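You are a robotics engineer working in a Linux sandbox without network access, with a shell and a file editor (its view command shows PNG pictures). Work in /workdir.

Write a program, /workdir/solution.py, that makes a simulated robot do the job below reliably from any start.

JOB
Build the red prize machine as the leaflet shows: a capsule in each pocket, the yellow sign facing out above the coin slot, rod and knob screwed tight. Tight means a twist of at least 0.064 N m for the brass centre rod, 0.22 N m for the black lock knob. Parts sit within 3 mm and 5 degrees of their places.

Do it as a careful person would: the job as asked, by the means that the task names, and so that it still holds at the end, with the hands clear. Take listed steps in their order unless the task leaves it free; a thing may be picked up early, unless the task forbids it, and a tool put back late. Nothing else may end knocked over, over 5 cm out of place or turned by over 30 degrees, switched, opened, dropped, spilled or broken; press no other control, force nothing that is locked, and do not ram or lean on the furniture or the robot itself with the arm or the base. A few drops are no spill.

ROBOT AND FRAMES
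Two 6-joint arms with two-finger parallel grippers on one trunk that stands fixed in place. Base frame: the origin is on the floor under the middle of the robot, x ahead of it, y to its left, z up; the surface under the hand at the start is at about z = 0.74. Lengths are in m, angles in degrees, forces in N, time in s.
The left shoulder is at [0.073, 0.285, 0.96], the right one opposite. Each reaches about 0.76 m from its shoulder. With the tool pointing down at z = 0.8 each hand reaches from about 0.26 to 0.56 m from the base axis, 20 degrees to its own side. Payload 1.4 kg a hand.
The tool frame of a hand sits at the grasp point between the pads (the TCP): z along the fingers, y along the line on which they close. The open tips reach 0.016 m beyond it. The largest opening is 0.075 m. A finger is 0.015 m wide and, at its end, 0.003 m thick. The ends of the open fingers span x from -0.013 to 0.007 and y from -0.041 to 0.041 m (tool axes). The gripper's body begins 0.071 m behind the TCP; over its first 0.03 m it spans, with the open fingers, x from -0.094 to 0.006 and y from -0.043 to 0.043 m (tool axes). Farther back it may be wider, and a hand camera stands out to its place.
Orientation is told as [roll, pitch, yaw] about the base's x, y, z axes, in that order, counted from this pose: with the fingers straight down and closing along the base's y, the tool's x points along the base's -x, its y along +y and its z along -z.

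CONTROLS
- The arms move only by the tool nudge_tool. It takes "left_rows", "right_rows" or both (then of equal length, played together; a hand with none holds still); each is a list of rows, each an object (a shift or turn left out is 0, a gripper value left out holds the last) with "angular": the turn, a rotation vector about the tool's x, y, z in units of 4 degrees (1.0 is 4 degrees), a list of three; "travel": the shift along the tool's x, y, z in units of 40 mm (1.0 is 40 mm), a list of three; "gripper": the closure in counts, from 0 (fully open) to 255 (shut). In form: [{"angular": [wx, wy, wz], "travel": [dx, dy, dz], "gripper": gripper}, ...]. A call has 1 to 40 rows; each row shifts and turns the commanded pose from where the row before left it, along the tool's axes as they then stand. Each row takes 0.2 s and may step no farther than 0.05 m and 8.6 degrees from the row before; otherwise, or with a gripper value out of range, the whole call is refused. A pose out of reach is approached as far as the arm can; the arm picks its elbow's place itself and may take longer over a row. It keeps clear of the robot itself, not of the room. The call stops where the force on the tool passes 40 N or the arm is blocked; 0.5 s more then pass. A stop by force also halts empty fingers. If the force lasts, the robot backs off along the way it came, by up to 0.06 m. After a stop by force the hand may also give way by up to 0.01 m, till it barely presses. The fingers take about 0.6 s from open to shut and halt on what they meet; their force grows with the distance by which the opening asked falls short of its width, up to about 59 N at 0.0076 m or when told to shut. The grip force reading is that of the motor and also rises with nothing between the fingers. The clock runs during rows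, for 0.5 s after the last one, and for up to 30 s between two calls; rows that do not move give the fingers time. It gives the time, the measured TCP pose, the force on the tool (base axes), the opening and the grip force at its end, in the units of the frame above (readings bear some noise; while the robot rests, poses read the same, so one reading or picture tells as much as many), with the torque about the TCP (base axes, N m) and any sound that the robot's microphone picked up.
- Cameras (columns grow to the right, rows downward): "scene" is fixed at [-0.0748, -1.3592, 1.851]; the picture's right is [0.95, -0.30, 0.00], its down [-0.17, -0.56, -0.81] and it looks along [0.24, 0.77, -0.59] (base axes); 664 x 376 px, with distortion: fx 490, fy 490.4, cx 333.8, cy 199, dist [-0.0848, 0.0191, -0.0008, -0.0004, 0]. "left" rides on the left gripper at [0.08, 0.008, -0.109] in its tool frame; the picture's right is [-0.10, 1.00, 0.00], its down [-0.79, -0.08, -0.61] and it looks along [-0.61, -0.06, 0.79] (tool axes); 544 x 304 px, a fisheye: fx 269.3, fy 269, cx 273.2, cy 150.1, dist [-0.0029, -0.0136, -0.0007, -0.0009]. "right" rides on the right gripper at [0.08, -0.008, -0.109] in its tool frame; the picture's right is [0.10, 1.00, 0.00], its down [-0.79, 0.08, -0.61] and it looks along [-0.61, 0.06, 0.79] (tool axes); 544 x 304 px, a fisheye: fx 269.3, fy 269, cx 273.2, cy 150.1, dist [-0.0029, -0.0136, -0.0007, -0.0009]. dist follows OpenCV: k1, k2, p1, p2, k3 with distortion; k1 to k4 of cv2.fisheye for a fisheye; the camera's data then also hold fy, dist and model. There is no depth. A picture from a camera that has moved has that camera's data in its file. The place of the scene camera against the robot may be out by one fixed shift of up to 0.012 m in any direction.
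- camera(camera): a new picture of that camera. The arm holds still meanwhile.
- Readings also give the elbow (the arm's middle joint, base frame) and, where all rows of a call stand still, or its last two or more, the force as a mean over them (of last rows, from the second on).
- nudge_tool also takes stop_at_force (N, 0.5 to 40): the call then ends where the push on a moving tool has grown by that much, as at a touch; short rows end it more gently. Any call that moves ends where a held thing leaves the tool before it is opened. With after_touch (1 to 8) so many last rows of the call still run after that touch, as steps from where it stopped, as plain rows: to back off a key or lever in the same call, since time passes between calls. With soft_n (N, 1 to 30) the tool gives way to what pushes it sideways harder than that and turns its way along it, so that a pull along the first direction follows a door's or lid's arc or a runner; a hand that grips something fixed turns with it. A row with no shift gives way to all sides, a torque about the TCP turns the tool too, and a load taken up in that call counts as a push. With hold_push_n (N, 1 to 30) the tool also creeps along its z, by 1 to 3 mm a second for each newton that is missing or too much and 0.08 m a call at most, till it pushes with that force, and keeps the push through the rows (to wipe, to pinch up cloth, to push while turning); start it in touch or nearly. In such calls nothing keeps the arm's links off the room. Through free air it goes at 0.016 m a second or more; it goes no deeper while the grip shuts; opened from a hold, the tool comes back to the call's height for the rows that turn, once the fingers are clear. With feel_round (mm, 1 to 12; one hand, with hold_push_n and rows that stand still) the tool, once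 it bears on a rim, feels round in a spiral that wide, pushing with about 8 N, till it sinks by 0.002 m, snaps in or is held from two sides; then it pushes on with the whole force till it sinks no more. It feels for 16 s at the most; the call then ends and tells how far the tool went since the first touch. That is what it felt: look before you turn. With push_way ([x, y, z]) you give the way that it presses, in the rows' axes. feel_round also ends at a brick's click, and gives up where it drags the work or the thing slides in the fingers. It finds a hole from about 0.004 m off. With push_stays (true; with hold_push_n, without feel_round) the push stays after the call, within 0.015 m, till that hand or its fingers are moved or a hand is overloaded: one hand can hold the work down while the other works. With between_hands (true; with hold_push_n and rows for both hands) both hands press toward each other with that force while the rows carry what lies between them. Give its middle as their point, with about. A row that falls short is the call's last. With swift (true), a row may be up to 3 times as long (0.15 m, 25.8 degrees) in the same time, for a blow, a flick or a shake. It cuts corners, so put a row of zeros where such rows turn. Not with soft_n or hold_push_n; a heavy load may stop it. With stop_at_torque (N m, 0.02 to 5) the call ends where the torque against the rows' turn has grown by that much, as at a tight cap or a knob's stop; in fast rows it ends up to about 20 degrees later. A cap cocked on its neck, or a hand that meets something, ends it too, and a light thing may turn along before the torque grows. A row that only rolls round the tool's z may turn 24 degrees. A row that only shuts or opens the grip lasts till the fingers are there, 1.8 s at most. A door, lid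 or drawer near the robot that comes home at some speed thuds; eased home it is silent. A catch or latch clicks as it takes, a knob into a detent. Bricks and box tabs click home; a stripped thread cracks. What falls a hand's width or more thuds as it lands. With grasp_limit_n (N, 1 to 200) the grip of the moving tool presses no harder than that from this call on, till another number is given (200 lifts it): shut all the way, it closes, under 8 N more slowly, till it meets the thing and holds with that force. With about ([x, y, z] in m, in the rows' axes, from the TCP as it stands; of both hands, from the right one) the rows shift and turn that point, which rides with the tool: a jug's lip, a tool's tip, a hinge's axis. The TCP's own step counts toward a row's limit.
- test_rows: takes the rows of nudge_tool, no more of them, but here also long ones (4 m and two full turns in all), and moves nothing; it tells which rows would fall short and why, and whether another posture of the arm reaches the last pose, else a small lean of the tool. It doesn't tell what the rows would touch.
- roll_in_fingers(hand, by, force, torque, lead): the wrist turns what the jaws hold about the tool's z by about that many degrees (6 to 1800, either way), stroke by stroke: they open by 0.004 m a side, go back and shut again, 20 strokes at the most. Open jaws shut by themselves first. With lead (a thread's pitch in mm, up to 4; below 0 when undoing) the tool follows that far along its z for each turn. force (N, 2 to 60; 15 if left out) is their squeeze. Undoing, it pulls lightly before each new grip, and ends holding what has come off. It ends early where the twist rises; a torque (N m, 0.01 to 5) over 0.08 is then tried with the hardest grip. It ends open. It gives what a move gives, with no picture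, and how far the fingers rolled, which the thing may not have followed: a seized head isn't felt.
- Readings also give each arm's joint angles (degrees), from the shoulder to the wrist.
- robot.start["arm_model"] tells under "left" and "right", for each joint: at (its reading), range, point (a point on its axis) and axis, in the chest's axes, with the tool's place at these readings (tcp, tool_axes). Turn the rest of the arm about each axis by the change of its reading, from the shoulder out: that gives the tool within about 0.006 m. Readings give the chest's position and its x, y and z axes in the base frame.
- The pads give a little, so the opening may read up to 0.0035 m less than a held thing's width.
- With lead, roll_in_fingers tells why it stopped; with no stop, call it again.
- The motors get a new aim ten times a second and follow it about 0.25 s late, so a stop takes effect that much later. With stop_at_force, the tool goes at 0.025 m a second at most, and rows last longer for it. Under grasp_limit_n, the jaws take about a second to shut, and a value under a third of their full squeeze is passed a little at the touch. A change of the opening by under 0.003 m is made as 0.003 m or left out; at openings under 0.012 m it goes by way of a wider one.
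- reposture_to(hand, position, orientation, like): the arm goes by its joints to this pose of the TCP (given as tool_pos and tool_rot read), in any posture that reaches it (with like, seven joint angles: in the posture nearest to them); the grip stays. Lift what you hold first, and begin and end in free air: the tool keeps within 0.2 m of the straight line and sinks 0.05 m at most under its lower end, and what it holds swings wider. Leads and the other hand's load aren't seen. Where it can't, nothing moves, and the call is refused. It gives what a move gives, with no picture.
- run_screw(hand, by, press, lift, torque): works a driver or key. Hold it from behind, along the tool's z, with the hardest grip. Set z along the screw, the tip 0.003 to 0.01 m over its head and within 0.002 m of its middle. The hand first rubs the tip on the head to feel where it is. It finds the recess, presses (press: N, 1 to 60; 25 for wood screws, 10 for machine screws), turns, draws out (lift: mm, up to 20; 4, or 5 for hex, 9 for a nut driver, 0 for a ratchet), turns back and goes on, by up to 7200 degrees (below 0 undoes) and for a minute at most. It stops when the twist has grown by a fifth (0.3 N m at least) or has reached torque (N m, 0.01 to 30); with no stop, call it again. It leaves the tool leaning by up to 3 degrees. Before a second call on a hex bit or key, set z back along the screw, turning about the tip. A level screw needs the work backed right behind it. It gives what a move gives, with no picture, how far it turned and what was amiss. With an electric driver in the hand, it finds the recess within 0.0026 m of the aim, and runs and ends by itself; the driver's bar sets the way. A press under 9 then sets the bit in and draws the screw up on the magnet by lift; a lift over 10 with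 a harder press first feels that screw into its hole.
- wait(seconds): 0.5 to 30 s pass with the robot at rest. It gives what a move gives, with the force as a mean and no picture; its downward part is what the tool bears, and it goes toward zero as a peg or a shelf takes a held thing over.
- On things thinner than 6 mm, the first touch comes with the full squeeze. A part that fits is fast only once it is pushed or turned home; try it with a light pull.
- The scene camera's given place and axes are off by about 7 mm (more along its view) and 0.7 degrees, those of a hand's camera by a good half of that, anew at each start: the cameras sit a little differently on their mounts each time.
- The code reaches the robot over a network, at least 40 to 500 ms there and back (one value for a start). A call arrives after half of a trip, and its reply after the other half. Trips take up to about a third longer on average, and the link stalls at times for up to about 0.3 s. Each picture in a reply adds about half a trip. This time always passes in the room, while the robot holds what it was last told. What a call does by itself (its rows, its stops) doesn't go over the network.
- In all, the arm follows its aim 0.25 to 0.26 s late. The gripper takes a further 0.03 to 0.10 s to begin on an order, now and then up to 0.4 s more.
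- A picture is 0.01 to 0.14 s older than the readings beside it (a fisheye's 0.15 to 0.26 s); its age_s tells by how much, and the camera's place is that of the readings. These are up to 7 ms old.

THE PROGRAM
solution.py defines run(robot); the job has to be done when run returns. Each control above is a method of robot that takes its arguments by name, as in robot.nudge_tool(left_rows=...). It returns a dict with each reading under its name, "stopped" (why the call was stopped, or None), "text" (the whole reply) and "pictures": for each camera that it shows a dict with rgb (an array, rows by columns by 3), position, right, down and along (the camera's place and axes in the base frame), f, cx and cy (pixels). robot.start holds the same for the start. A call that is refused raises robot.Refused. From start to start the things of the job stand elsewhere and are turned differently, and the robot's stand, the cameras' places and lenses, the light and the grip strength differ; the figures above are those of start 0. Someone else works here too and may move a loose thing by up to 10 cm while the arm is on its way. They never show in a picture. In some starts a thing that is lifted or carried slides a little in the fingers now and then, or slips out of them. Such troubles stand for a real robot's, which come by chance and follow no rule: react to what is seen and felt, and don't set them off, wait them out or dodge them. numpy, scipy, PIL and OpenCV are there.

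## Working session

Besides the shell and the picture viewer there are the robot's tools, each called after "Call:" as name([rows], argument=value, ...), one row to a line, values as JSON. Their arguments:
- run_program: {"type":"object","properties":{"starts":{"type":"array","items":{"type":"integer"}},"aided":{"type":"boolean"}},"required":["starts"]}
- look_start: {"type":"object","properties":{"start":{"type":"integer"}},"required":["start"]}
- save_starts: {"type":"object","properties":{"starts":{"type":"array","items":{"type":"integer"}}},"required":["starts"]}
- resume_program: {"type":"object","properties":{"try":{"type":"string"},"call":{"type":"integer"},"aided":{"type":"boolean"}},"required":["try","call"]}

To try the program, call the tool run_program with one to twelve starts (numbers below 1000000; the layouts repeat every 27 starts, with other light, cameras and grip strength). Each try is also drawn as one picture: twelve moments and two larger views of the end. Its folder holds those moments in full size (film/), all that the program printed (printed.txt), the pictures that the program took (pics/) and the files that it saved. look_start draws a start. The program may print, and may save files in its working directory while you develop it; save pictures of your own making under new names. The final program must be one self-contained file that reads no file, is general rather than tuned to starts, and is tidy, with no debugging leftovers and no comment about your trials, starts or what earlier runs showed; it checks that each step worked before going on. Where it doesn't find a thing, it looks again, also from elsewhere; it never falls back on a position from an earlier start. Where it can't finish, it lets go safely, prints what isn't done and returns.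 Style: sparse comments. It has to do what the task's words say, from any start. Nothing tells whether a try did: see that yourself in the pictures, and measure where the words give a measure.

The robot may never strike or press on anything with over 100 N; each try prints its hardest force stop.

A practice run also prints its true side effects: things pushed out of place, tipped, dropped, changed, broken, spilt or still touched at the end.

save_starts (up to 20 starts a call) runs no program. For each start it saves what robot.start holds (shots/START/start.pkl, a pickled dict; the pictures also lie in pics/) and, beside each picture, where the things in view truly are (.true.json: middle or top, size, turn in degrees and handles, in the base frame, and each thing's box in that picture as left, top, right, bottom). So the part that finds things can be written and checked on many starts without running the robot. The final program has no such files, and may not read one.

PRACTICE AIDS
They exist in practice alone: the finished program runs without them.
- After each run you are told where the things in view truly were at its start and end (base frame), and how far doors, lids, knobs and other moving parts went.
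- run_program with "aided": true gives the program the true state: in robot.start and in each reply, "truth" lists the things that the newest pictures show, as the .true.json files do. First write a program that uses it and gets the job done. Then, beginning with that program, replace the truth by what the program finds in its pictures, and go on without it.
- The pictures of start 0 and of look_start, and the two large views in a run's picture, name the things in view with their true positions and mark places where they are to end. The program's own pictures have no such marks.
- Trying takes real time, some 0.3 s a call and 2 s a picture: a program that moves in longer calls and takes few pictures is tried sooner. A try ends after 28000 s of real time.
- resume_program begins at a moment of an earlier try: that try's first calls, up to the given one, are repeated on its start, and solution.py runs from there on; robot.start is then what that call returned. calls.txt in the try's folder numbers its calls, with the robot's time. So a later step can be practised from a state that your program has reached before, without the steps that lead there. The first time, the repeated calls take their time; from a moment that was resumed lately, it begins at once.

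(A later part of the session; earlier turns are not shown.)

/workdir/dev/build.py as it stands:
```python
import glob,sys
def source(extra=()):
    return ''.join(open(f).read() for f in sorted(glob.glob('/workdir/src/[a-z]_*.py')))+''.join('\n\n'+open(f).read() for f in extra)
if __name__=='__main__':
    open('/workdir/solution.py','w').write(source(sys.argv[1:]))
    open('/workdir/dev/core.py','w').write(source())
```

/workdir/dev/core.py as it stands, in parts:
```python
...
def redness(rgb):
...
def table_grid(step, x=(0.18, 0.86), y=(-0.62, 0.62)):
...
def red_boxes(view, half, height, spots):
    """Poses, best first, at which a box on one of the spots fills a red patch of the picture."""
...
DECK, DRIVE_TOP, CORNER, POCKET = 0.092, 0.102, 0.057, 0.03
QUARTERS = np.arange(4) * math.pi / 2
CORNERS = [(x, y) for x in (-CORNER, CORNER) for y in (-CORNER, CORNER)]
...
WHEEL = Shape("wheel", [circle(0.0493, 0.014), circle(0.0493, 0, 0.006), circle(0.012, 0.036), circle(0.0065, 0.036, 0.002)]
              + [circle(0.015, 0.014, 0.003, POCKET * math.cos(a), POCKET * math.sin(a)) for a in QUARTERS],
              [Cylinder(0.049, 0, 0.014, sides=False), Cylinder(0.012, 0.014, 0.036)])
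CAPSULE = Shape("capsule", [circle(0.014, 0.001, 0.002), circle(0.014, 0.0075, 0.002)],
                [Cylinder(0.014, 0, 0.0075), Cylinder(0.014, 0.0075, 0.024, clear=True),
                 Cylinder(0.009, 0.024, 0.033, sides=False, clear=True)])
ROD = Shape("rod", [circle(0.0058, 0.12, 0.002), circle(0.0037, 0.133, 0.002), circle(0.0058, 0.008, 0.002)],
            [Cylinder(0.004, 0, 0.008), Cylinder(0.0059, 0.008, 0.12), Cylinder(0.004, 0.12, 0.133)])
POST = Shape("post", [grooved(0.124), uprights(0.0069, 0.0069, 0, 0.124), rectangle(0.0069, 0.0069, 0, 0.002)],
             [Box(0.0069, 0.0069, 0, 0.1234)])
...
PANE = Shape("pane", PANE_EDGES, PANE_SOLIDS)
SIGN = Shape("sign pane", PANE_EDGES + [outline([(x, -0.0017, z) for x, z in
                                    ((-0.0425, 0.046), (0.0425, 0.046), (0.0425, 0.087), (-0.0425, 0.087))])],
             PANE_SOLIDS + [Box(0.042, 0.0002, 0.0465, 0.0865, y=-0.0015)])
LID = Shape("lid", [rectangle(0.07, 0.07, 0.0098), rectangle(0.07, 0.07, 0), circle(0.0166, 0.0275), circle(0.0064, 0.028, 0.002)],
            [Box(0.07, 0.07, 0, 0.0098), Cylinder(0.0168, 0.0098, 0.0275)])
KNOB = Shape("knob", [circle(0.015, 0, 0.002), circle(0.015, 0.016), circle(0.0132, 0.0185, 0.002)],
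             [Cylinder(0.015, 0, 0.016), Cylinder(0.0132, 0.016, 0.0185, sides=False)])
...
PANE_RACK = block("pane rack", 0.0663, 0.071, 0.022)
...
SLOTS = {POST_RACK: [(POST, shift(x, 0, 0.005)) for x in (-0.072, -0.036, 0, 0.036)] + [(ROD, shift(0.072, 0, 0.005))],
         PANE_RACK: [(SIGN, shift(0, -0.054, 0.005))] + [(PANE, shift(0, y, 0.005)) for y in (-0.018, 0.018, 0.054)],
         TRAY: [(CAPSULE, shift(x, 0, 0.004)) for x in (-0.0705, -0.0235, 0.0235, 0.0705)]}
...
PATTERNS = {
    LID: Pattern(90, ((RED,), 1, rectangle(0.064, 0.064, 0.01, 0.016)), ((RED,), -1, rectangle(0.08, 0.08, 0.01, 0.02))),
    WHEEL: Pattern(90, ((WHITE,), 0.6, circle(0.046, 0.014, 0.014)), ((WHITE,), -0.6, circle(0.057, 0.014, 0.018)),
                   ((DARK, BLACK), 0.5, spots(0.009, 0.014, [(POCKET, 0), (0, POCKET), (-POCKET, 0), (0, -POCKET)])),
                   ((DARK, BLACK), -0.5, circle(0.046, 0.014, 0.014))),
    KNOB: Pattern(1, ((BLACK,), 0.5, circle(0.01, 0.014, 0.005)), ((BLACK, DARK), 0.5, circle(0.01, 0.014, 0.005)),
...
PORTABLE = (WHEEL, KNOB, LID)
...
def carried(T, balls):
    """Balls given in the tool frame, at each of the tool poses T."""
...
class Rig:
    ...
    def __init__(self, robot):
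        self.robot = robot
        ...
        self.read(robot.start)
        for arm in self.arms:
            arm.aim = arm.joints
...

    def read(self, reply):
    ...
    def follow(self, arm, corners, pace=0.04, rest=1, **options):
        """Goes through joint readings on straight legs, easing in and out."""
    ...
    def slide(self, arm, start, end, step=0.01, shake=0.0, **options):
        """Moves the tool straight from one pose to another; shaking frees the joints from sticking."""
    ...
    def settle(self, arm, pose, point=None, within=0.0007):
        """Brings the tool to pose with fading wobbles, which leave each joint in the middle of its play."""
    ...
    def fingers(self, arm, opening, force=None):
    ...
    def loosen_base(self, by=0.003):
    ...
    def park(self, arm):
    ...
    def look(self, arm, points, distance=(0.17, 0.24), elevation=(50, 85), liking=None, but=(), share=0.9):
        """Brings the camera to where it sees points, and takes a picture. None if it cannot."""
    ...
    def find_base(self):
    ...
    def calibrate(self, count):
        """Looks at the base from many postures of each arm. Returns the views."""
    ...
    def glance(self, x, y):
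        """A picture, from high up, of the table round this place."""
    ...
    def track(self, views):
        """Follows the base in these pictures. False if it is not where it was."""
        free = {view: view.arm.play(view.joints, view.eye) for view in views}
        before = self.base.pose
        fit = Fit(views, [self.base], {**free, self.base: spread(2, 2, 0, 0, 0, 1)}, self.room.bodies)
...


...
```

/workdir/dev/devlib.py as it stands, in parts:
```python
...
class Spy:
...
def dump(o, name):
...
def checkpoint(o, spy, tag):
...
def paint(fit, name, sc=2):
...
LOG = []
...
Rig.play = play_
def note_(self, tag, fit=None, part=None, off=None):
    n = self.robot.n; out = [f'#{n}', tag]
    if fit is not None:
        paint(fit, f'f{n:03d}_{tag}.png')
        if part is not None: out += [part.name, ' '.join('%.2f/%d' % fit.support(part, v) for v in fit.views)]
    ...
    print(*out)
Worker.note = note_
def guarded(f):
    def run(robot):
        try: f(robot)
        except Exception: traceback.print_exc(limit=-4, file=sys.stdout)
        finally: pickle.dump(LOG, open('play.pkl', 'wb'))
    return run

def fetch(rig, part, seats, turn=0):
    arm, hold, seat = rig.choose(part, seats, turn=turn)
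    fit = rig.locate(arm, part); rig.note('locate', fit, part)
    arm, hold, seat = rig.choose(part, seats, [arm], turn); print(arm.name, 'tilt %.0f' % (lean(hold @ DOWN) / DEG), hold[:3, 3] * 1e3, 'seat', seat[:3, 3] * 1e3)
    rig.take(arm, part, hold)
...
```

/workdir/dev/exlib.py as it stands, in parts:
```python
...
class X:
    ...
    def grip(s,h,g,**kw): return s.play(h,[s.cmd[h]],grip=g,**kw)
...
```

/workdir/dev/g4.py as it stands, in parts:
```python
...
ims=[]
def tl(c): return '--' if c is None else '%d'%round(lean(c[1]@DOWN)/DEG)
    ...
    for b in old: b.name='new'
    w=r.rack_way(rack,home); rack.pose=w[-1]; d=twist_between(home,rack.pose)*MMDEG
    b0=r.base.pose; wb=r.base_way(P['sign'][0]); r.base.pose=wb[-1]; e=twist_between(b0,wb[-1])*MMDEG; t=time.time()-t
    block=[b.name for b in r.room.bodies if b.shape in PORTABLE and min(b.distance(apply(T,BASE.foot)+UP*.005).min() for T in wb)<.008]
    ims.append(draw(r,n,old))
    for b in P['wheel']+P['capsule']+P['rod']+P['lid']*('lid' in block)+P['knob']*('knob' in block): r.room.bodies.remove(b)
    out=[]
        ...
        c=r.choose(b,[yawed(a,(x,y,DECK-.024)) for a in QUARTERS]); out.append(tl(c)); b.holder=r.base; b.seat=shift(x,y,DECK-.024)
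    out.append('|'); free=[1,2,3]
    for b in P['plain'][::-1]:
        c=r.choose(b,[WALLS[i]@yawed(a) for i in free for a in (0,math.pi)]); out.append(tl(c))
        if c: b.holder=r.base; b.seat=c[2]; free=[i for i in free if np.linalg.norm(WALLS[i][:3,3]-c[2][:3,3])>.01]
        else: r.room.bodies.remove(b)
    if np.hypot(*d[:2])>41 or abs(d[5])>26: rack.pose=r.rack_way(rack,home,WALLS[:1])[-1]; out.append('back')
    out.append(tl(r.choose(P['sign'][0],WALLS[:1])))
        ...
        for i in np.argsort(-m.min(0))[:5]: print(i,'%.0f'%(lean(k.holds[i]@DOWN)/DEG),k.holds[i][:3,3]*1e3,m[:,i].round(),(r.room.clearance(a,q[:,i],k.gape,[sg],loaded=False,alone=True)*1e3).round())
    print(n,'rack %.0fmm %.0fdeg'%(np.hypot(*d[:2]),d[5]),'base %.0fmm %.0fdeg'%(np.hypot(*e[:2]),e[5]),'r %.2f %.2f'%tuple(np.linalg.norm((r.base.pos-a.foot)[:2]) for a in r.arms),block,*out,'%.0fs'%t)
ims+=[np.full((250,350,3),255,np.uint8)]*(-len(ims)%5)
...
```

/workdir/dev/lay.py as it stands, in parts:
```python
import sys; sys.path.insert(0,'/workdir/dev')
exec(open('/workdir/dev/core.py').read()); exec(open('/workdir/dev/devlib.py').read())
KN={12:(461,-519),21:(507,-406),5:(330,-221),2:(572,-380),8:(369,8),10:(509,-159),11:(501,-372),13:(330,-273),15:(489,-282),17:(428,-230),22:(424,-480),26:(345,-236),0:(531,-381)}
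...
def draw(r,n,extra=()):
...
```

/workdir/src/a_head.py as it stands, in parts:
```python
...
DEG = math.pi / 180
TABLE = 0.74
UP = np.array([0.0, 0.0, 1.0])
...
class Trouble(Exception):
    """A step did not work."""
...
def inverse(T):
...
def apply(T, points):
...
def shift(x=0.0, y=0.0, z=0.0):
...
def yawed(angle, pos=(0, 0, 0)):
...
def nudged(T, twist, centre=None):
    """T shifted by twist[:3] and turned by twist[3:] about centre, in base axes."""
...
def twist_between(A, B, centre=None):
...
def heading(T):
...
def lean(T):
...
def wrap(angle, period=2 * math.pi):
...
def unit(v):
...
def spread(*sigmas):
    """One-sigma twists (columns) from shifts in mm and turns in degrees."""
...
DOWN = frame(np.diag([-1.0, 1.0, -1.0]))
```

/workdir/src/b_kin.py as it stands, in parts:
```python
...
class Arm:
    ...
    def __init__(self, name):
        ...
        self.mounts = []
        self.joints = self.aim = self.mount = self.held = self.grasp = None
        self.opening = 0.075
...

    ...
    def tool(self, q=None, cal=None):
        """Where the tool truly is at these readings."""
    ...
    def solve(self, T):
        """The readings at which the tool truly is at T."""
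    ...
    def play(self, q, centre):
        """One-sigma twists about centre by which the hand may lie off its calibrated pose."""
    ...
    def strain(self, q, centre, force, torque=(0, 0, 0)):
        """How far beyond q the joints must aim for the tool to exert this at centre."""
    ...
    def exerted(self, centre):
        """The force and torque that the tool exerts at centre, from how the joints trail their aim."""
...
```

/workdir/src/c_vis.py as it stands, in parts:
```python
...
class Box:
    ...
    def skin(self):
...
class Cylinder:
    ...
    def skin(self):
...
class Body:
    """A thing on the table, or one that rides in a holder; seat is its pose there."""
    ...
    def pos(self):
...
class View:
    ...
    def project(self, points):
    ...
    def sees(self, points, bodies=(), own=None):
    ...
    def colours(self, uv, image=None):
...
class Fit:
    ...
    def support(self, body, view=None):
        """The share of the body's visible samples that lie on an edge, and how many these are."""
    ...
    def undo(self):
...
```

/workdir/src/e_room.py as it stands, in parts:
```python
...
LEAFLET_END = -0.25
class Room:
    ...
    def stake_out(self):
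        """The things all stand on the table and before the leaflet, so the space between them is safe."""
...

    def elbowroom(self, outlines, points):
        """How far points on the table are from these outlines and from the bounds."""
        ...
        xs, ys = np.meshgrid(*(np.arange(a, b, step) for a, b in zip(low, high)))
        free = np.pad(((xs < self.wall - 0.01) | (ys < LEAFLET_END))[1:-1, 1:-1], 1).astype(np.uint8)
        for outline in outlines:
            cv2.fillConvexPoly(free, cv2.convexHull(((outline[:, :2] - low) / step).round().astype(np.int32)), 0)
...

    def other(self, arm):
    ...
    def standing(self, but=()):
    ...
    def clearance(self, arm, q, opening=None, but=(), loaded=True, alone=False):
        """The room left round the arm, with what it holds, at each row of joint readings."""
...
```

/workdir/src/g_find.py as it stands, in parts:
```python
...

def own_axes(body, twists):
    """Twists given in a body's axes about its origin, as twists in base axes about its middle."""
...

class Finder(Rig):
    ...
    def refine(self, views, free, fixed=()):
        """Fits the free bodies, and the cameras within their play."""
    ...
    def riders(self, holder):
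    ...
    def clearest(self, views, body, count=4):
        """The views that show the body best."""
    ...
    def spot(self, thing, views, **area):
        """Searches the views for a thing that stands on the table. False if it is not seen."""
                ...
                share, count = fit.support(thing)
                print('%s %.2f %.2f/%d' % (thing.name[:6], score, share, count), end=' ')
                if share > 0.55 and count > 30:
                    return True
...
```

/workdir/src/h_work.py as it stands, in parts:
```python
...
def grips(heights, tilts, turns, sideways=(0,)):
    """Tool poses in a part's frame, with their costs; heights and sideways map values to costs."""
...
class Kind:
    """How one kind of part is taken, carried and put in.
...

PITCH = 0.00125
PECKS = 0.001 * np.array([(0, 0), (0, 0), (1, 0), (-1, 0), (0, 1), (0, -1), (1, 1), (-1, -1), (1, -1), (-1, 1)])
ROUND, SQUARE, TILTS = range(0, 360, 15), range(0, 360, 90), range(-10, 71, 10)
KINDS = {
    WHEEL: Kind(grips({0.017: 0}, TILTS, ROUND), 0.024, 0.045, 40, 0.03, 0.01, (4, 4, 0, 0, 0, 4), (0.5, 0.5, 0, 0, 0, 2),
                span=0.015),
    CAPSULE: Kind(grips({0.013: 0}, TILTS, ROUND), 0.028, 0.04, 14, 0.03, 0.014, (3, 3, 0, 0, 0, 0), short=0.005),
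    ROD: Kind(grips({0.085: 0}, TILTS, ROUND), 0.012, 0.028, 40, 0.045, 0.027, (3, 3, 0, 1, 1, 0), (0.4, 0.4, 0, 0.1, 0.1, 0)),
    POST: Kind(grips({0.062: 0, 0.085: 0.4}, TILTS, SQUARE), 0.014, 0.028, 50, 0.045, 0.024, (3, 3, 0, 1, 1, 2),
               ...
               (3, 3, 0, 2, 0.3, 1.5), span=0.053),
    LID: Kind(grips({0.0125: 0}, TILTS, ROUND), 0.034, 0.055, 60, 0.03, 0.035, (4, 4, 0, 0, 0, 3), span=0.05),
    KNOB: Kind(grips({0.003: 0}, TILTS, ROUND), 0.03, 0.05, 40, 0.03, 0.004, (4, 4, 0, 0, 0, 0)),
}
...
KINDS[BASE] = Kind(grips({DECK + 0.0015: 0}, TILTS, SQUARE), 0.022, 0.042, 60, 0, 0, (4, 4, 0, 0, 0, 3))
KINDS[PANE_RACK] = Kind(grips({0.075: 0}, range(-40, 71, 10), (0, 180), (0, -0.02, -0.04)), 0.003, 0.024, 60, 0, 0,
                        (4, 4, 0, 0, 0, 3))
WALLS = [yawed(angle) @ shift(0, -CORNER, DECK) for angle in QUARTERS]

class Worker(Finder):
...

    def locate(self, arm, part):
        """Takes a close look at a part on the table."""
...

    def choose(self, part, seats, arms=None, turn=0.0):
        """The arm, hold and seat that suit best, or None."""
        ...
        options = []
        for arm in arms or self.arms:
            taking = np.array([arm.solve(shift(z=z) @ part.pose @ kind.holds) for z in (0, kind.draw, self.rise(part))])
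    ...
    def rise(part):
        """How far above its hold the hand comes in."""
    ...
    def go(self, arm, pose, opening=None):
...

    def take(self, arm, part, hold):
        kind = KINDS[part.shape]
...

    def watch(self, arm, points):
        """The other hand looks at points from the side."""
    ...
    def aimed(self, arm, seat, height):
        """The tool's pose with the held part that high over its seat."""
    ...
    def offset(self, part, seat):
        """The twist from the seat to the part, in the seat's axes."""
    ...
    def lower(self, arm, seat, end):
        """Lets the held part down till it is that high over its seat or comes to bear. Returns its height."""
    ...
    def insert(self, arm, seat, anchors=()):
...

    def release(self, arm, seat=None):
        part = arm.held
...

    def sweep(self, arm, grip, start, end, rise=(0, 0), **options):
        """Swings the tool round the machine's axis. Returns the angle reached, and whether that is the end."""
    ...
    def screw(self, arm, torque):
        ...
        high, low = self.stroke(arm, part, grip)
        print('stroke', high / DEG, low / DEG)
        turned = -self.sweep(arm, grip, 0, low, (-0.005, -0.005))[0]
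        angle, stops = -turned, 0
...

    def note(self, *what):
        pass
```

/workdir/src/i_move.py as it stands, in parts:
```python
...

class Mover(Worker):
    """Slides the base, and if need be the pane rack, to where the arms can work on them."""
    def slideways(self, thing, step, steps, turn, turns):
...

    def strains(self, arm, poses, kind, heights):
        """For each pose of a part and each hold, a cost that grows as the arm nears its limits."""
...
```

```bash
cd /workdir && export OPENBLAS_NUM_THREADS=1 && python3 - <<'E'
s=open('src/g_find.py').read()
s=s.replace("                print('%s %.2f %.2f/%d' % (thing.name[:6], score, share, count), end=' ')\n","                self.note('spot %.2f' % score, fit, thing)\n")
s+='''
    def search(self, things, views, places):
        """Finds the things in these views, and in more of them taken round the given places."""
        floor, self.room.floor = self.room.floor, TABLE + 0.145
        try:
            for scatter in (0.0, 0.05, 0.1):
                for place in places:
                    views = views + self.glance(*self.room.rng.normal(place, scatter))
                things = [thing for thing in things if not (views and self.spot(thing, views))]
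                if not things:
                    return views
                places = LOOKOUTS if scatter else places
        finally:
            self.room.floor = floor
        raise Trouble(f"the {things[0].name} is not to be seen")

    def survey(self):
        """Finds the base, calibrates both arms on it, and finds all else."""
        self.find_base()
        views = self.calibrate(8)
        things = [Body(shape, shift(z=-9)) for shape in PATTERNS]
        self.room.bodies += things + [Body(shape, seat, thing) for thing in things for shape, seat in SLOTS.get(thing.shape, ())]
        views = self.search(things, views, LOOKOUTS)
        self.room.stake_out()
        for pane in self.every(SIGN, PANE):
            self.refine(self.clearest(views, pane), {pane: own_axes(pane, spread(0.5, 0.5, 0, 2.5, 0, 0))})
        self.find_front(views)

    def every(self, *shapes):
        return [body for body in self.room.bodies if body.shape in shapes]

    def find_front(self, views):
        """Turns the model of the base so that its coin plate is on the one side that is not red."""
        plate = np.array(list(itertools.product(np.linspace(-0.027, 0.027, 7), [-0.0745], np.linspace(0.01, 0.08, 9))))
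        others = [body for body in self.room.bodies if body is not self.base]
        for attempt in range(7):
            evidence = np.zeros(4)
            for (i, angle), view in itertools.product(enumerate(QUARTERS), views):
                pose = self.base.pose @ yawed(angle)
                points = apply(pose, plate)
                seen = view.sees(points, others) & (unit(points - view.eye) @ pose[:3, 1] > 0.2)
                evidence[i] += ((1 - 2 * redness(view.colours(view.project(points)[None])[0])) * seen).mean()
            order = np.argsort(-evidence)
            self.note('front %s' % evidence)
            if evidence[order[0]] - evidence[order[1]] > 0.5 and evidence[order[0]] > -0.2:
                self.base.pose = self.base.pose @ yawed(QUARTERS[order[0]])
                return
            side = self.base.pose @ yawed(QUARTERS[order[attempt % 2]])
            for arm in sorted(self.arms, key=lambda arm: arm.side * side[1, 1]):
                self.park(self.room.other(arm))
                view = self.look(arm, apply(side, plate[::8]), (0.18, 0.4), (20, 70), share=0.6)
                if view:
                    views = views + [view]
                    break
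        raise Trouble("the base's coin slot is not to be seen")

    def follow_base(self):
        """Finds the base again after it has been moved."""
        before, floor = self.base.pose, self.room.floor
        spots = table_grid(0.008).reshape(-1, 3)
        spots = spots[np.linalg.norm(spots - self.base.pos, axis=1) < 0.14]
        for _ in range(4):
            views = self.glance(*before[:2, 3])
            found = [yawed(heading(before) + wrap(heading(pose) - heading(before), math.pi / 2), pose[:3, 3])
                     for view in views for pose in red_boxes(view, 0.07, DECK, spots)]
            for self.base.pose in [before] + found if views else ():
                for doubt in (1.0, 0.3):
                    fit = self.refine(views, {self.base: doubt * spread(7, 7, 0, 0, 0, 5)})
                self.note('base', fit, self.base)
                if fit.support(self.base)[0] > 0.7 and fit.support(self.base)[1] > 80:
                    return self.loosen_base(0.006)
            self.base.pose = before
        raise Trouble("the base is not to be seen")

    def note(self, *what):
        pass
'''
s=s.replace('''def own_axes(''','''LOOKOUTS = [(0.4, 0.05), (0.4, 0.33), (0.62, 0.3), (0.62, -0.05), (0.62, -0.3), (0.4, -0.33)]


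def own_axes(''')
s=s.replace("before, floor = self.base.pose, self.room.floor","before = self.base.pose")
open('src/g_find.py','w').write(s)

s=open('src/h_work.py').read()
s=s[:s.index("    def note(")].rstrip()+"\n"
a=s.index("    def locate("); b=s.index("    def choose(")
s=s[:a]+'''    def confirm(self, view, part, doubt=1.0):
        """Fits a part that is not in the fingers. False if the picture does not show it there."""
        fits = []
        if part.holder not in (None, self.base):
            fits.append(self.refine([view], {part.holder: doubt * spread(4, 4, 0, 0, 0, 3)}, self.riders(part.holder)))
            doubt = 0.5
        fits.append(self.refine([view], {part: own_axes(part, doubt * KINDS[part.shape].loose)}))
        share, count = fits[-1].support(part)
        self.note('confirm', fits[-1], part)
        if share < 0.5 or count < 15:
            for fit in fits[::-1]:
                fit.undo()
            return False
        return True

    def locate(self, arm, part):
        """Takes a close look at a part, and searches for it if it is not where it was."""
        for attempt in range(4):
            top = part.skin[part.shape.skin[:, 2] > part.shape.height - 0.01]
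            self.park(self.room.other(arm))
            view = self.look(arm, top, (0.16, 0.3 + 0.04 * attempt), (45, 80), but=[part], share=0.9 - 0.1 * attempt,
                             liking=lambda q, cameras: -6 * np.linalg.norm(cameras[:, :3, 3] - part.middle, axis=1))
            if view and self.confirm(view, part):
                return
            thing = part.holder or part
            if thing is self.base:
                self.follow_base()
            elif thing.shape in PATTERNS:
                self.search([thing], [], [thing.pos[:2]] * 2)
        raise Trouble(f"the {part.name} is not to be seen")

'''+s[b:]
a=s.index("    def take("); b=s.index("    def watch(")
s=s[:a]+'''    def grip(self, arm, part, hold, gape):
        """Comes down on a part and shuts the fingers on it."""
        kind = KINDS[part.shape]
        above = shift(z=self.rise(part))
        self.go(arm, above @ part.pose @ hold, gape)
        self.settle(arm, above @ part.pose @ hold, within=0.0015)
        if not self.confirm(self.view(arm), part, 0.4):
            raise Trouble(f"the {part.name} is not under the hand")
        self.slide(arm, above @ part.pose @ hold, shift(z=0.002) @ part.pose @ hold, 0.008)
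        self.settle(arm, part.pose @ hold, within=0.0012)
        self.fingers(arm, 0, kind.force)
        if abs(arm.opening - kind.width + 0.001) > 0.003:
            self.withdraw(arm, part, gape)
            raise Trouble(f"the fingers missed the {part.name}")

    def withdraw(self, arm, part, gape):
        self.play(arm, [arm.joints + arm.lag] * 2)
        self.fingers(arm, gape)
        self.slide(arm, arm.tool(), shift(z=self.rise(part)) @ arm.tool(), 0.008)

    def fetch(self, part, seats, turn=0.0):
        """Takes the part with a hold that suits one of the seats. Returns the arm and that seat."""
        choice = self.choose(part, seats, turn)
        if choice:
            self.locate(choice[0], part)
            choice = self.choose(part, seats, turn)
        if not choice:
            raise Trouble(f"no hold on the {part.name} brings it to its place")
        arm, hold, seat = choice
        kind = KINDS[part.shape]
        self.note('fetch %s %s tilt %.0f' % (part.name, arm.name, lean(hold @ DOWN) / DEG))
        self.grip(arm, part, hold, kind.gape)
        arm.grasp = inverse(arm.tool()) @ part.pose
        arm.grasp[1, 3] -= (arm.grasp @ np.r_[hold[:3, 3], 1])[1]
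        start = part.pose @ hold
        arm.held, arm.source = part, (part.holder, part.seat)
        part.holder, part.seat = None, part.pose
        self.slide(arm, start, shift(z=kind.draw) @ start, 0.006)
        return arm, seat

'''+s[b:]
s=s.replace("def choose(self, part, seats, arms=None, turn=0.0):","def choose(self, part, seats, turn=0.0):").replace("for arm in arms or self.arms:","for arm in self.arms:")
a=s.index("    def release("); b=s.index("    def sweep(")
s=s[:a]+'''    def release(self, arm, holder=None, seat=None):
        part, arm.held = arm.held, None
        part.holder, part.seat = holder, part.pose if seat is None else seat
        self.withdraw(arm, part, KINDS[part.shape].gape)

'''+s[b:]
s=s.replace("0.055, 60, 0.03, 0.035,","0.055, 60, 0.03, 0.041,").replace("0.03, 0.05, 40, 0.03, 0.004","0.03, 0.05, 35, 0.03, 0.005")
s=s.replace("        print('stroke', high / DEG, low / DEG)\n","")
s=s.replace('''KINDS[PANE_RACK] = Kind(grips({0.075: 0}, range(-40, 71, 10), (0, 180), (0, -0.02, -0.04)), 0.003, 0.024, 60, 0, 0,
                        (4, 4, 0, 0, 0, 3))
''','''KINDS[PANE_RACK] = Kind(grips({0.075: 0}, range(-40, 71, 10), (0, 180), (0, -0.02, -0.04)), 0.003, 0.024, 60, 0, 0,
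                        (4, 4, 0, 0, 0, 3))
''')
open('src/h_work.py','w').write(s)
s=open('src/b_kin.py').read()
s=s.replace("self.held = self.grasp = None","self.held = self.grasp = self.source = None")
open('src/b_kin.py','w').write(s)

s=open('src/i_move.py').read()
s=s[:s.index("    def strains(")]+'''    def strains(self, poses, heights, avoid=False):
        """For each pose of a pane and each hold, a cost that grows as the right arm nears its limits or the machine."""
        tools = poses[:, None] @ KINDS[PANE].holds
        margin = np.min([self.right.margin(self.right.solve(shift(z=z) @ tools)) for z in heights], axis=0)
        cost = 8 / np.maximum(margin, 3) + 2 * np.maximum(6 - margin, 0)
        if avoid:
            balls = carried(tools, LOW_BALLS) - np.r_[self.base.pos, 0]
            gap = np.maximum(np.hypot(balls[..., 0], balls[..., 1]) - 0.09, balls[..., 2] - 0.195) - balls[..., 3]
            cost += 250 * np.maximum(0.015 - gap.min(-1), 0)
        return cost

    def rack_way(self, sign_only, front=None):
        """A way for the pane rack that brings its panes into reach, if possible without taking it far from home."""
        rack, kind = self.every(PANE_RACK)[0], KINDS[PANE]
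        poses, cost, way = self.slideways(rack, 0.01, 17 if sign_only else 12, 5 * DEG, 15 if sign_only else 10)
        astray = self.astray(poses)
        if sign_only and not astray.all():
            cost[astray] = np.inf
        cost += 2.5 * (np.abs(poses - rack.pose).max((1, 2)) > 1e-6)
        some = np.flatnonzero(np.isfinite(cost))
        panes = sorted(self.riders(rack), key=lambda pane: pane.seat[1, 3])
        if not sign_only:
            cost[some] += (kind.costs + self.strains(poses[some] @ panes[-1].seat, (0, 0.055), True)).min(1) + 8 * astray[some]
        some = np.flatnonzero(~astray)
        holding = kind.costs + (0 if front is None else self.strains(front[None], (0, kind.entry + 0.012))[0])
        cost[some] += (holding + self.strains(poses[some] @ panes[0].seat, (0, 0.055), True)).min(1)
        return way(np.argmin(cost))

    def astray(self, poses):
        """Whether the pane rack, left at these poses, would stand too far from where it was found."""
        turned = wrap(np.arctan2(poses[..., 1, 0], poses[..., 0, 0]) - heading(self.home))
        return (np.linalg.norm(poses[..., :3, 3] - self.home[:3, 3], axis=-1) > 0.0405) | (np.abs(turned) > 25.5 * DEG)

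    def base_way(self):
        """A way for the base to a place where both arms work well and all four panes can go in."""
        kind, start = KINDS[PANE], self.base.pose
        poses, cost, way = self.slideways(self.base, 0.015, 18, 10 * DEG, 18)
        left, right = (np.linalg.norm((poses[:, :3, 3] - arm.foot)[:, :2], axis=1) for arm in self.arms)
        cost += ((right - 0.4) / 0.07) ** 2 + (np.maximum(left - 0.5, 0) / 0.08) ** 2
        cost += 0.8 * (np.abs(poses - start).max((1, 2)) > 1e-6)
        best = np.argsort(cost)[:2500]
        putting = [kind.costs + self.strains(poses[best] @ wall, (0, kind.entry + 0.012)) for wall in WALLS]
        cost = cost[best] + sum(costs.min(1) for costs in putting[1:])
        self.base.pose = place = poses[best[np.argmin(cost + putting[0].min(1))]]
        stand = self.rack_way(False)[-1]
        if self.astray(stand):
            stand = self.rack_way(True)[-1]
        taking = self.strains(stand[None] @ self.every(SIGN)[0].seat, (0, 0.055), True)
        self.base.pose = start
        cost += (putting[0] + taking).min(1) + 15 * np.linalg.norm(poses[best, :3, 3] - place[:3, 3], axis=1)
        return way(best[np.argmin(cost)])

    def handhold(self, thing, handle, way, twist=0.0):
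        """The arm and the hold on the handle that go farthest along the way, and how many of its poses they reach."""
        kind = KINDS[thing.shape]
        holds = np.array([nudged(hold, np.r_[0, 0, 0, 0, 0, twist]) for hold in kind.holds])
        tools = (way @ inverse(thing.pose) @ handle.pose)[:, None] @ holds
        options = []
        for arm in self.arms:
            q, above = arm.solve(tools), arm.solve(shift(z=self.rise(handle)) @ tools)
            margin = np.minimum.accumulate(np.minimum(arm.margin(q), arm.margin(above)))
            for i in np.flatnonzero(margin[0] > 4):
                if self.room.clearance(arm, [q[0, i], above[0, i]], kind.gape, alone=True).min() > 0.001:
                    free = margin[:, i] > 4
                    free[free] = self.room.clearance(arm, q[free, i], kind.gape, [thing] + self.riders(thing), alone=True) > 0.004
                    count = int(np.cumprod(free).sum())
                    if count >= min(2, len(way)):
                        options.append((kind.costs[i] + 8 / margin[count - 1, i] - 6 * count / len(way), arm, holds[i], count))
        return min(options, key=lambda option: option[0])[1:] if options else None

    def tug(self, arm, goal):
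        """Aims at goal, and beyond it by as much as the drag now holds the arm back."""
        load = arm.exerted(arm.tool()[:3, 3]).clip(-DRAG, DRAG)
        q = arm.solve(goal)
        return self.follow(arm, [arm.aim, q + arm.lag + arm.strain(q, goal[:3, 3], load[:3], load[3:])], 0.008, 0)

    def drag(self, thing, handle, way):
        """Grips the handle and slides the thing along the way, as far as one grip goes."""
        gape = KINDS[thing.shape].gape
        turning = math.copysign(DEG, wrap(heading(way[-1]) - heading(way[0])))
        found = self.handhold(thing, handle, way)
        for twist in (10, 20, -10, -20) if thing is not handle else ():
            found = found or self.handhold(thing, handle, way[:1], twist * turning)
        if not found:
            raise Trouble(f"no hold by which to slide the {thing.name}")
        arm, hold, count = found
        self.note('drag %s %s tilt %.0f: %d of %d' % (thing.name, arm.name, lean(hold @ DOWN) / DEG, count, len(way)))
        self.locate(arm, handle)
        self.grip(arm, handle, hold, gape)
        grasp = inverse(thing.pose) @ handle.pose @ hold
        steps = np.array([twist_between(way[0], pose) for pose in way[:count]])
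        steps[:, 5] = np.unwrap(steps[:, 5])
        steps = np.repeat(np.vstack([steps[:1], steps, steps[-1:]]), 2, axis=0)
        for step in (sum(steps[i:len(steps) - 3 + i] for i in range(4)) / 4)[1:] if count > 1 else ():
            goal = nudged(way[0], step) @ grasp
            for _ in range(4):
                self.tug(arm, goal)
                miss = np.linalg.norm(twist_between(arm.tool(), goal) * [1, 1, 0, 0, 0, 0.1])
                self.note('tug %s' % arm.exerted(goal[:3, 3]), None, None, twist_between(arm.tool(), goal))
                if miss < 0.009:
                    break
            if miss > 0.014 or arm.opening < KINDS[thing.shape].width - 0.005:
                break
        if count > 1:
            reached = arm.tool() @ inverse(grasp)
            thing.pose = yawed(heading(reached), (*reached[:2, 3], TABLE))
        self.withdraw(arm, handle, gape)

    def set_aside(self, part, outlines):
        """Puts a part down on a free spot, clear of these outlines."""
        spots = table_grid(0.02).reshape(-1, 3)
        outlines = outlines + [body.skin for body in self.room.standing() if body is not part]
        room = self.room.elbowroom(outlines, spots) - np.linalg.norm(part.shape.foot, axis=1).max()
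        cost = np.linalg.norm(spots - part.pos, axis=1) + 2 * np.maximum(spots[:, 0] - 0.5, 0) - 4 * np.minimum(room, 0.05)
        spots = spots[room > 0.012][np.argsort(cost[room > 0.012])]
        for some in np.array_split(spots, 1 + len(spots) // 6)[:8]:
            seats = [inverse(self.base.pose) @ yawed(heading(part.pose) + a, spot) for spot in some for a in (-0.7, 0, 0.7)]
            if self.choose(part, seats):
                arm, seat = self.fetch(part, seats)
                self.go(arm, self.aimed(arm, seat, 0.025))
                self.lower(arm, seat, 0.0)
                return self.release(arm, None, self.base.pose @ seat)
        raise Trouble(f"no room to put the {part.name} aside")

    def haul(self, thing, handle, plan):
        """Slides a thing till plan finds nothing more to gain. True if it was moved."""
        moved = False
        for _ in range(10):
            way = plan()
            if len(way) == 1:
                return moved
            swept = [apply(pose, thing.shape.skin) for pose in way]
            blocking = [body for body in self.every(*PORTABLE) if body.holder is None and self.room.elbowroom(
                swept, apply(body.pose, body.shape.foot), False).min() < 0.008]
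            try:
                if blocking:
                    self.set_aside(blocking[0], swept)
                else:
                    moved = True
                    self.drag(thing, handle, way)
                    self.follow_base() if thing is self.base else self.locate(self.right, handle)
            except Trouble as trouble:
                self.note('trouble %s' % trouble)
                self.let_go()
        raise Trouble(f"the {thing.name} cannot be brought into reach")

    def let_go(self):
        """Puts what the hands hold back where it came from."""
        for arm in self.arms:
            if arm.held:
                holder, seat = arm.source
                place = inverse(self.base.pose) @ (holder.pose @ seat if holder else seat)
                self.go(arm, self.aimed(arm, place, KINDS[arm.held.shape].draw))
                self.settle(arm, self.aimed(arm, place, KINDS[arm.held.shape].draw))
                self.lower(arm, place, 0.0)
                self.release(arm, holder, seat)
'''
s=s.replace('''class Mover(Worker):''','''DRAG = np.array([16, 16, 0, 0, 0, 1.2])
LOW_BALLS = np.array([(84, 0, -118, 24), (-8, -28, -86, 19), (-8, 28, -86, 19), (-44, 0, -166, 48)]) / 1000


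class Mover(Worker):''')
open('src/i_move.py','w').write(s)
s=open('src/e_room.py').read()
s=s.replace("def elbowroom(self, outlines, points):","def elbowroom(self, outlines, points, bounded=True):")
s=s.replace("""        free = np.pad(((xs < self.wall - 0.01) | (ys < LEAFLET_END))[1:-1, 1:-1], 1).astype(np.uint8)
""","""        free = (np.pad(((xs < self.wall - 0.01) | (ys < LEAFLET_END))[1:-1, 1:-1], 1) | (not bounded)).astype(np.uint8)
""")
open('src/e_room.py','w').write(s)
s=open('dev/g4.py').read()
a=s.index("    w=r.rack_way"); b=s.index("    block=")
s=s[:a]+"    r.home=home; b0=r.base.pose; wb=r.base_way(); r.base.pose=wb[-1]; e=twist_between(b0,wb[-1])*MMDEG; t=time.time()-t\n"+s[b:]
s=s.replace("    ims.append(draw(r,n,old))\n","")
s=s.replace("    out.append('|'); free=[1,2,3]\n","""    out.append('|'); free=[1,2,3]
    w=r.rack_way(False,r.base.pose@WALLS[0]); d=twist_between(home,w[-1])*MMDEG
    if len(w)>1:
        h=r.handhold(rack,P['sign'][0],w); out.append('[%s %d/%d]'%(tl(h),h[2],len(w)) if h else str([bool(r.handhold(rack,P['sign'][0],w[:1],t*DEG)) for t in (10,20,-10,-20)]))
    rack.pose=w[-1]; ims.append(draw(r,n,old))
""")
s=s.replace("    if np.hypot(*d[:2])>41 or abs(d[5])>26: rack.pose=r.rack_way(rack,home,WALLS[:1])[-1]; out.append('back')","""    w=r.rack_way(True,r.base.pose@WALLS[0])
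    if len(w)>1: h=r.handhold(rack,P['sign'][0],w); out.append('back[%s %d/%d]'%(tl(h),h[2] if h else 0,len(w))); rack.pose=w[-1]""")
s=s.replace("    r.home=home; b0=r.base.pose; wb=r.base_way();","    r.home=home; b0=r.base.pose; wb=r.base_way(); hb=r.handhold(r.base,r.base,wb);")
s=s.replace(",block,*out",",'[%s %s %d/%d]'%(hb[0].name[0],tl(hb),hb[2],len(wb)) if hb else 'NOHOLD',block,*out")
open('dev/g4.py','w').write(s)
E
python3 dev/build.py; python3 dev/g4.py
```

```text
0 rack 0mm 0deg base 34mm -70deg r 0.43 0.38 [r 10 8/8] [] 10 20 10 10 | 40 30 30 20 4s
1 rack 40mm -20deg base 0mm 120deg r 0.52 0.38 [r 10 13/13] [] 20 10 10 10 | [20 5/5] 30 20 30 30 3s
2 rack 36mm 25deg base 62mm 20deg r 0.54 0.41 [r 10 5/5] [] 10 10 20 10 | [60 2/6] 50 40 30 30 3s
3 rack 36mm -25deg base 0mm 0deg r 0.53 0.41 [r 10 1/1] [] 10 20 10 10 | [30 6/6] 40 30 40 20 3s
4 rack 28mm -25deg base 0mm 0deg r 0.42 0.40 [r 10 1/1] [] 20 10 10 10 | [10 6/6] 20 20 30 40 3s
5 rack 36mm 25deg base 197mm 10deg r 0.51 0.40 [r 30 14/14] ['wheel'] 10 20 20 10 | [True, True, False, False] 70 60 40 30 2s
6 rack 40mm -25deg base 60mm -10deg r 0.47 0.39 [r 10 5/5] [] 20 10 10 10 | [40 6/6] 40 30 30 30 4s
7 rack 0mm 0deg base 67mm -10deg r 0.44 0.44 [l 10 5/5] [] 20 20 20 10 | 30 30 40 40 4s
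8 rack 36mm 25deg base 208mm 0deg r 0.48 0.45 [l 30 14/14] ['knob'] 20 20 30 20 | [True, True, False, False] 70 60 50 40 4s
9 rack 0mm 0deg base 67mm 120deg r 0.45 0.39 [r 10 13/13] [] 20 10 10 10 | 20 20 30 30 3s
10 rack 40mm -25deg base 247mm 80deg r 0.47 0.39 [l 60 12/25] ['knob'] 10 20 10 10 | [40 6/6] 40 40 30 30 4s
11 rack 40mm -25deg base 242mm -10deg r 0.50 0.40 [r 40 17/17] ['wheel'] 20 10 10 10 | [False, True, True, True] 60 40 30 30 3s
12 rack 156mm 50deg base 195mm -10deg r 0.59 0.48 [r 50 14/14] ['wheel'] 20 10 40 20 | [False, False, False, False] 40 30 40 back[40 10/11] 60 3s
13 rack 40mm 25deg base 150mm 0deg r 0.52 0.40 [r 20 11/11] [] 10 10 20 10 | [True, True, False, False] 60 50 40 40 3s
14 rack 0mm 0deg base 54mm 80deg r 0.49 0.38 [r 10 9/9] [] 10 10 10 20 | 20 30 30 20 3s
15 rack 40mm -25deg base 109mm 10deg r 0.41 0.46 [l 20 8/8] [] 40 20 20 10 | [70 4/6] 70 50 30 40 3s
16 rack 32mm 25deg base 154mm 160deg r 0.46 0.41 [r 10 18/18] [] 10 10 20 10 | [10 6/6] 20 20 40 30 3s
17 rack 40mm -25deg base 0mm 0deg r 0.56 0.42 [r 10 1/1] [] 20 20 20 10 | [False, False, True, True] 70 50 30 30 4s
18 rack 40mm -25deg base 67mm 100deg r 0.51 0.42 [r 20 12/12] [] 20 10 10 10 | [30 6/6] 30 30 40 30 3s
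19 rack 0mm -0deg base 90mm 80deg r 0.46 0.40 [r 10 9/9] [] 20 10 10 10 | 20 20 30 30 3s
20 rack 0mm -0deg base 21mm -20deg r 0.45 0.37 [r 10 3/3] [] 10 20 10 10 | 30 30 30 20 3s
21 rack 36mm 15deg base 67mm -110deg r 0.52 0.50 [l 30 12/12] [] 20 10 30 20 | [10 4/4] 30 30 50 50 3s
22 rack 40mm -25deg base 157mm 60deg r 0.54 0.40 [r 30 11/11] [] 20 10 20 10 | [30 6/6] 30 30 30 40 4s
23 rack 0mm -0deg base 21mm 10deg r 0.39 0.43 [l 10 2/2] [] 20 20 10 10 | 20 30 40 20 3s
24 rack 36mm 25deg base 34mm 80deg r 0.40 0.43 [l 10 9/9] [] 10 20 10 20 | [10 6/6] 30 30 40 30 3s
25 rack 40mm -25deg base 91mm 90deg r 0.53 0.39 [r 20 10/10] [] 20 10 10 10 | [20 6/6] 30 20 20 30 3s
26 rack 32mm 25deg base 255mm -100deg r 0.52 0.39 [r 60 19/19] ['wheel'] 10 10 20 10 | [20 6/6] 40 30 20 30 2s
```

```bash
cd /workdir && export OPENBLAS_NUM_THREADS=1 && cat > src/j_job.py <<'E'


# ---------------------------------------------------------------- the job

ANY_WAY = np.arange(12) * math.pi / 6


class Builder(Mover):
    """Follows the leaflet."""

    def mounted(self, *shapes):
        return [body for body in self.every(*shapes) if body.holder is self.base]

    def waiting(self, *shapes):
        return [body for body in self.every(*shapes) if body.holder is not self.base]

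    def anchors(self, part, seat):
        """The mounted parts that form this seat."""
        if part.shape in (PANE, SIGN):
            return [post for post in self.mounted(POST) if np.linalg.norm((post.seat - seat)[:2, 3]) < 0.07]
        return self.mounted({CAPSULE: WHEEL, LID: ROD, KNOB: ROD}.get(part.shape))

    def mount(self, part, seats, torque=None):
        """Puts the part in one of the seats, screws it tight if a torque is given, and checks it."""
        for attempt in itertools.count():
            try:
                arm, seat = self.fetch(part, seats, 1.8 if torque else 0.0)
                seat = self.insert(arm, seat, self.anchors(part, seat))
                if torque:
                    self.park(self.room.other(arm))
                    self.screw(arm, torque)
                    seat = shift(z=-THREAD[part.shape]) @ seat
                self.release(arm, self.base, seat)
                return self.inspect(arm, part)
            except Trouble as trouble:
                self.note('trouble %s' % trouble)
                self.let_go()
                if attempt == 2:
                    raise

    def inspect(self, arm, part):
        views = [self.view(arm), self.view(self.room.other(arm))]
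        self.track(views)
        seat = part.seat
        fit = self.refine(views, {part: own_axes(part, spread(1, 1, 1.5, 0.5, 0.5, 1))}, [self.base])
        self.note('inspect', fit, part, self.offset(part, seat))
        part.seat = seat

    def vacant(self, seats, *shapes):
        taken = [body.seat[:2, 3] for body in self.mounted(*shapes)]
        return [seat for seat in seats if all(np.linalg.norm(seat[:2, 3] - place) > 0.015 for place in taken)]

    def farthest(self, seats):
        """Those of the seats that lie farthest from the robot."""
        away = [np.linalg.norm((self.base.pose @ seat)[:2, 3] - self.right.foot[:2]) for seat in seats]
        return [seat for seat, distance in zip(seats, away) if distance > max(away) - 0.001]

    def prepare(self):
        self.survey()
        self.home = self.every(PANE_RACK)[0].pose
        start = self.base.pos
        if self.haul(self.base, self.base, self.base_way):
            self.calibrate(5 if np.linalg.norm(self.base.pos - start) > 0.06 else 3)

    def wheel(self):
        self.mount(self.every(WHEEL)[0], [yawed(a, UP * DECK) for a in QUARTERS])

    def capsules(self):
        seats = [yawed(a) @ yawed(b, (POCKET, 0, DECK)) for a in QUARTERS for b in ANY_WAY]
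        for capsule in self.waiting(CAPSULE):
            self.mount(capsule, self.vacant(seats, CAPSULE))

    def rod(self):
        self.mount(self.every(ROD)[0], [yawed(a, UP * (DECK + 0.0095)) for a in ANY_WAY], 0.1)

    def posts(self):
        seats = [yawed(a, (x, y, DECK - 0.024)) for x, y in CORNERS for a in QUARTERS]
        for post in self.waiting(POST)[::-1]:
            self.mount(post, self.farthest(self.vacant(seats, POST)))

    def panes(self):
        rack, sign, front = self.every(PANE_RACK)[0], self.every(SIGN)[0], self.base.pose @ WALLS[0]
        seats = [wall @ yawed(a) for wall in WALLS[1:] for a in (0, math.pi)]
        self.haul(rack, sign, lambda: self.rack_way(False, front))
        for pane in self.waiting(PANE)[::-1]:
            self.mount(pane, self.vacant(seats, PANE))
        self.haul(rack, sign, lambda: self.rack_way(True, front))
        self.mount(sign, WALLS[:1])

    def lid(self):
        self.mount(self.every(LID)[0], [yawed(a, UP * (DECK + 0.094)) for a in QUARTERS])

    def knob(self):
        self.mount(self.every(KNOB)[0], [yawed(a, UP * (DECK + 0.13)) for a in ANY_WAY], 0.3)
E
python3 - <<'E'
s=open('/workdir/src/h_work.py').read()
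s=s.replace("PITCH = 0.00125\n","PITCH, THREAD = 0.00125, {ROD: 0.0075, KNOB: 0.008}\n")
open('/workdir/src/h_work.py','w').write(s)
s=open('/workdir/dev/devlib.py').read()
s=s.replace("Worker.note = note_","Finder.note = note_")
s=s.replace("def note_(self, tag, fit=None, part=None, off=None):","def note_(self, tag, fit=None, part=None, off=None):\n    if not hasattr(self, 'robot'): return")
s=s.replace("paint(fit, f'f{n:03d}_{tag}.png')","paint(fit, f'f{n:04d}_{tag.split()[0]}.jpg')")
s=s.replace('''def guarded(f):
    def run(robot):
        try: f(robot)
        except Exception: traceback.print_exc(limit=-4, file=sys.stdout)
        finally: pickle.dump(LOG, open('play.pkl', 'wb'))
''','''def guarded(f):
    def run(robot):
        out = sys.stdout; sys.stdout = open('log.txt', 'w', buffering=1)
        try: f(robot)
        except Exception: traceback.print_exc(limit=-4, file=sys.stdout)
        finally:
            pickle.dump(LOG, open('play.pkl', 'wb')); sys.stdout.close(); sys.stdout = out
            print(*[l[:110] for l in open('log.txt').read().split('\\n')[-3:]], sep='\\n')
''')
s=s[:s.index("def fetch(rig")]+'''STEPS = 'prepare wheel capsules rod posts panes lid knob'.split()
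def steps(rig, spy, names):
    for k in names:
        getattr(rig, k)(); checkpoint(rig, spy, k)
'''
open('/workdir/dev/devlib.py','w').write(s)
E
cat > dev/y1.py <<'E'
@guarded
def run(robot):
    spy = Spy(robot); rig = Builder(spy)
    steps(rig, spy, STEPS)
E
python3 dev/build.py dev/devlib.py dev/y1.py
```

```text
(no output)
```

Call:
run_program(starts=[0,5], aided=true)

```text
start 0: the program ran to its end; ended at 2342 s after 1043 calls; force stops 0; side effects: none; picture: runs/026_start0/film.png
truly, at the start (base frame, m): prize machine base middle [0.36, -0.057, 0.791], turned -20.0 degrees; pocket wheel middle [0.53, 0.053, 0.758], turned -73.0 degrees; yellow capsule middle [0.265, 0.257, 0.76], turned -61.0 degrees; yellow capsule middle [0.288, 0.216, 0.76], turned -61.0 degrees; yellow capsule middle [0.311, 0.175, 0.76], turned -61.0 degrees; yellow capsule middle [0.334, 0.134, 0.76], turned -61.0 degrees; corner post middle [0.311, -0.196, 0.807], turned -90.0 degrees; corner post middle [0.311, -0.232, 0.807], turned -90.0 degrees; corner post middle [0.311, -0.268, 0.807], turned -90.0 degrees; corner post middle [0.311, -0.304, 0.807], turned -90.0 degrees; sign pane middle [0.523, -0.191, 0.795], turned -118.0 degrees; plain pane middle [0.554, -0.207, 0.795], turned -118.0 degrees; plain pane middle [0.586, -0.224, 0.795], turned -118.0 degrees; plain pane middle [0.618, -0.241, 0.795], turned -118.0 degrees; prize machine lid middle [0.503, 0.358, 0.754], turned -21.0 degrees; brass centre rod middle [0.311, -0.34, 0.811], turned -90.0 degrees
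truly, at the end (base frame, m): prize machine base middle [0.341, -0.042, 0.791], turned -87.0 degrees; pocket wheel middle [0.351, -0.042, 0.85], turned -87.0 degrees; yellow capsule middle [0.352, -0.071, 0.848], turned 146.0 degrees; yellow capsule middle [0.381, -0.041, 0.848], turned -149.0 degrees; yellow capsule middle [0.322, -0.043, 0.848], turned -88.0 degrees; yellow capsule middle [0.35, -0.012, 0.848], turned -56.0 degrees; corner post middle [0.297, -0.102, 0.87], turned -87.0 degrees; corner post middle [0.292, 0.012, 0.87], turned -87.0 degrees; corner post middle [0.411, -0.096, 0.87], turned 3.0 degrees; corner post middle [0.406, 0.018, 0.87], turned 3.0 degrees; sign pane middle [0.584, -0.209, 0.763], turned -121.0 degrees; plain pane middle [0.354, -0.099, 0.882], turned -177.0 degrees; plain pane middle [0.349, 0.015, 0.882], turned -178.0 degrees; plain pane middle [0.408, -0.04, 0.882], turned -87.0 degrees; prize machine lid middle [0.503, 0.358, 0.754], turned -21.0 degrees; brass centre rod middle [0.352, -0.042, 0.901], turned 66.0 degrees
    raise Trouble(f"the {things[0].name} is not to be seen")
<run_path>.Trouble: the pane rack is not to be seen

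start 5: the program ran to its end; ended at 2051 s after 830 calls; force stops 0; side effects: none; picture: runs/026_start5/film.png
truly, at the start (base frame, m): prize machine base middle [0.598, -0.115, 0.791], turned 72.0 degrees; pocket wheel middle [0.38, -0.096, 0.758], turned 18.0 degrees; yellow capsule middle [0.471, 0.166, 0.76], turned -77.0 degrees; yellow capsule middle [0.482, 0.12, 0.76], turned -77.0 degrees; yellow capsule middle [0.492, 0.074, 0.76], turned -77.0 degrees; yellow capsule middle [0.503, 0.028, 0.76], turned -77.0 degrees; corner post middle [0.427, -0.203, 0.807], turned -98.0 degrees; corner post middle [0.422, -0.239, 0.807], turned -98.0 degrees; corner post middle [0.418, -0.275, 0.807], turned -98.0 degrees; corner post middle [0.413, -0.31, 0.807], turned -98.0 degrees; sign pane middle [0.626, -0.355, 0.795], turned -82.0 degrees; plain pane middle [0.662, -0.35, 0.795], turned -82.0 degrees; plain pane middle [0.697, -0.345, 0.795], turned -82.0 degrees; plain pane middle [0.733, -0.34, 0.795], turned -82.0 degrees; prize machine lid middle [0.627, 0.099, 0.754], turned 179.0 degrees; brass centre rod middle [0.408, -0.346, 0.811], turned -98.0 degrees
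truly, at the end (base frame, m): prize machine base middle [0.399, -0.09, 0.791], turned 81.0 degrees; pocket wheel middle [0.388, -0.088, 0.85], turned -7.0 degrees; yellow capsule middle [0.418, -0.092, 0.848], turned -155.0 degrees; yellow capsule middle [0.385, -0.117, 0.848], turned -39.0 degrees; yellow capsule middle [0.393, -0.059, 0.848], turned -69.0 degrees; yellow capsule middle [0.359, -0.084, 0.848], turned -103.0 degrees; corner post middle [0.323, -0.135, 0.87], turned -98.0 degrees; corner post middle [0.341, -0.023, 0.87], turned -99.0 degrees; corner post middle [0.435, -0.153, 0.87], turned 171.0 degrees; corner post middle [0.453, -0.041, 0.87], turned -100.0 degrees; sign pane middle [0.626, -0.355, 0.795], turned -82.0 degrees; plain pane middle [0.662, -0.35, 0.795], turned -82.0 degrees; plain pane middle [0.697, -0.345, 0.795], turned -82.0 degrees; plain pane middle [0.733, -0.34, 0.795], turned -82.0 degrees; prize machine lid middle [0.627, 0.099, 0.754], turned 179.0 degrees; brass centre rod middle [0.388, -0.088, 0.901], turned 84.0 degrees
                                 ~~~^^^^^^^^^^^^^^^^^^^^^^^^^^
ValueError: cannot convert float NaN to integer
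```

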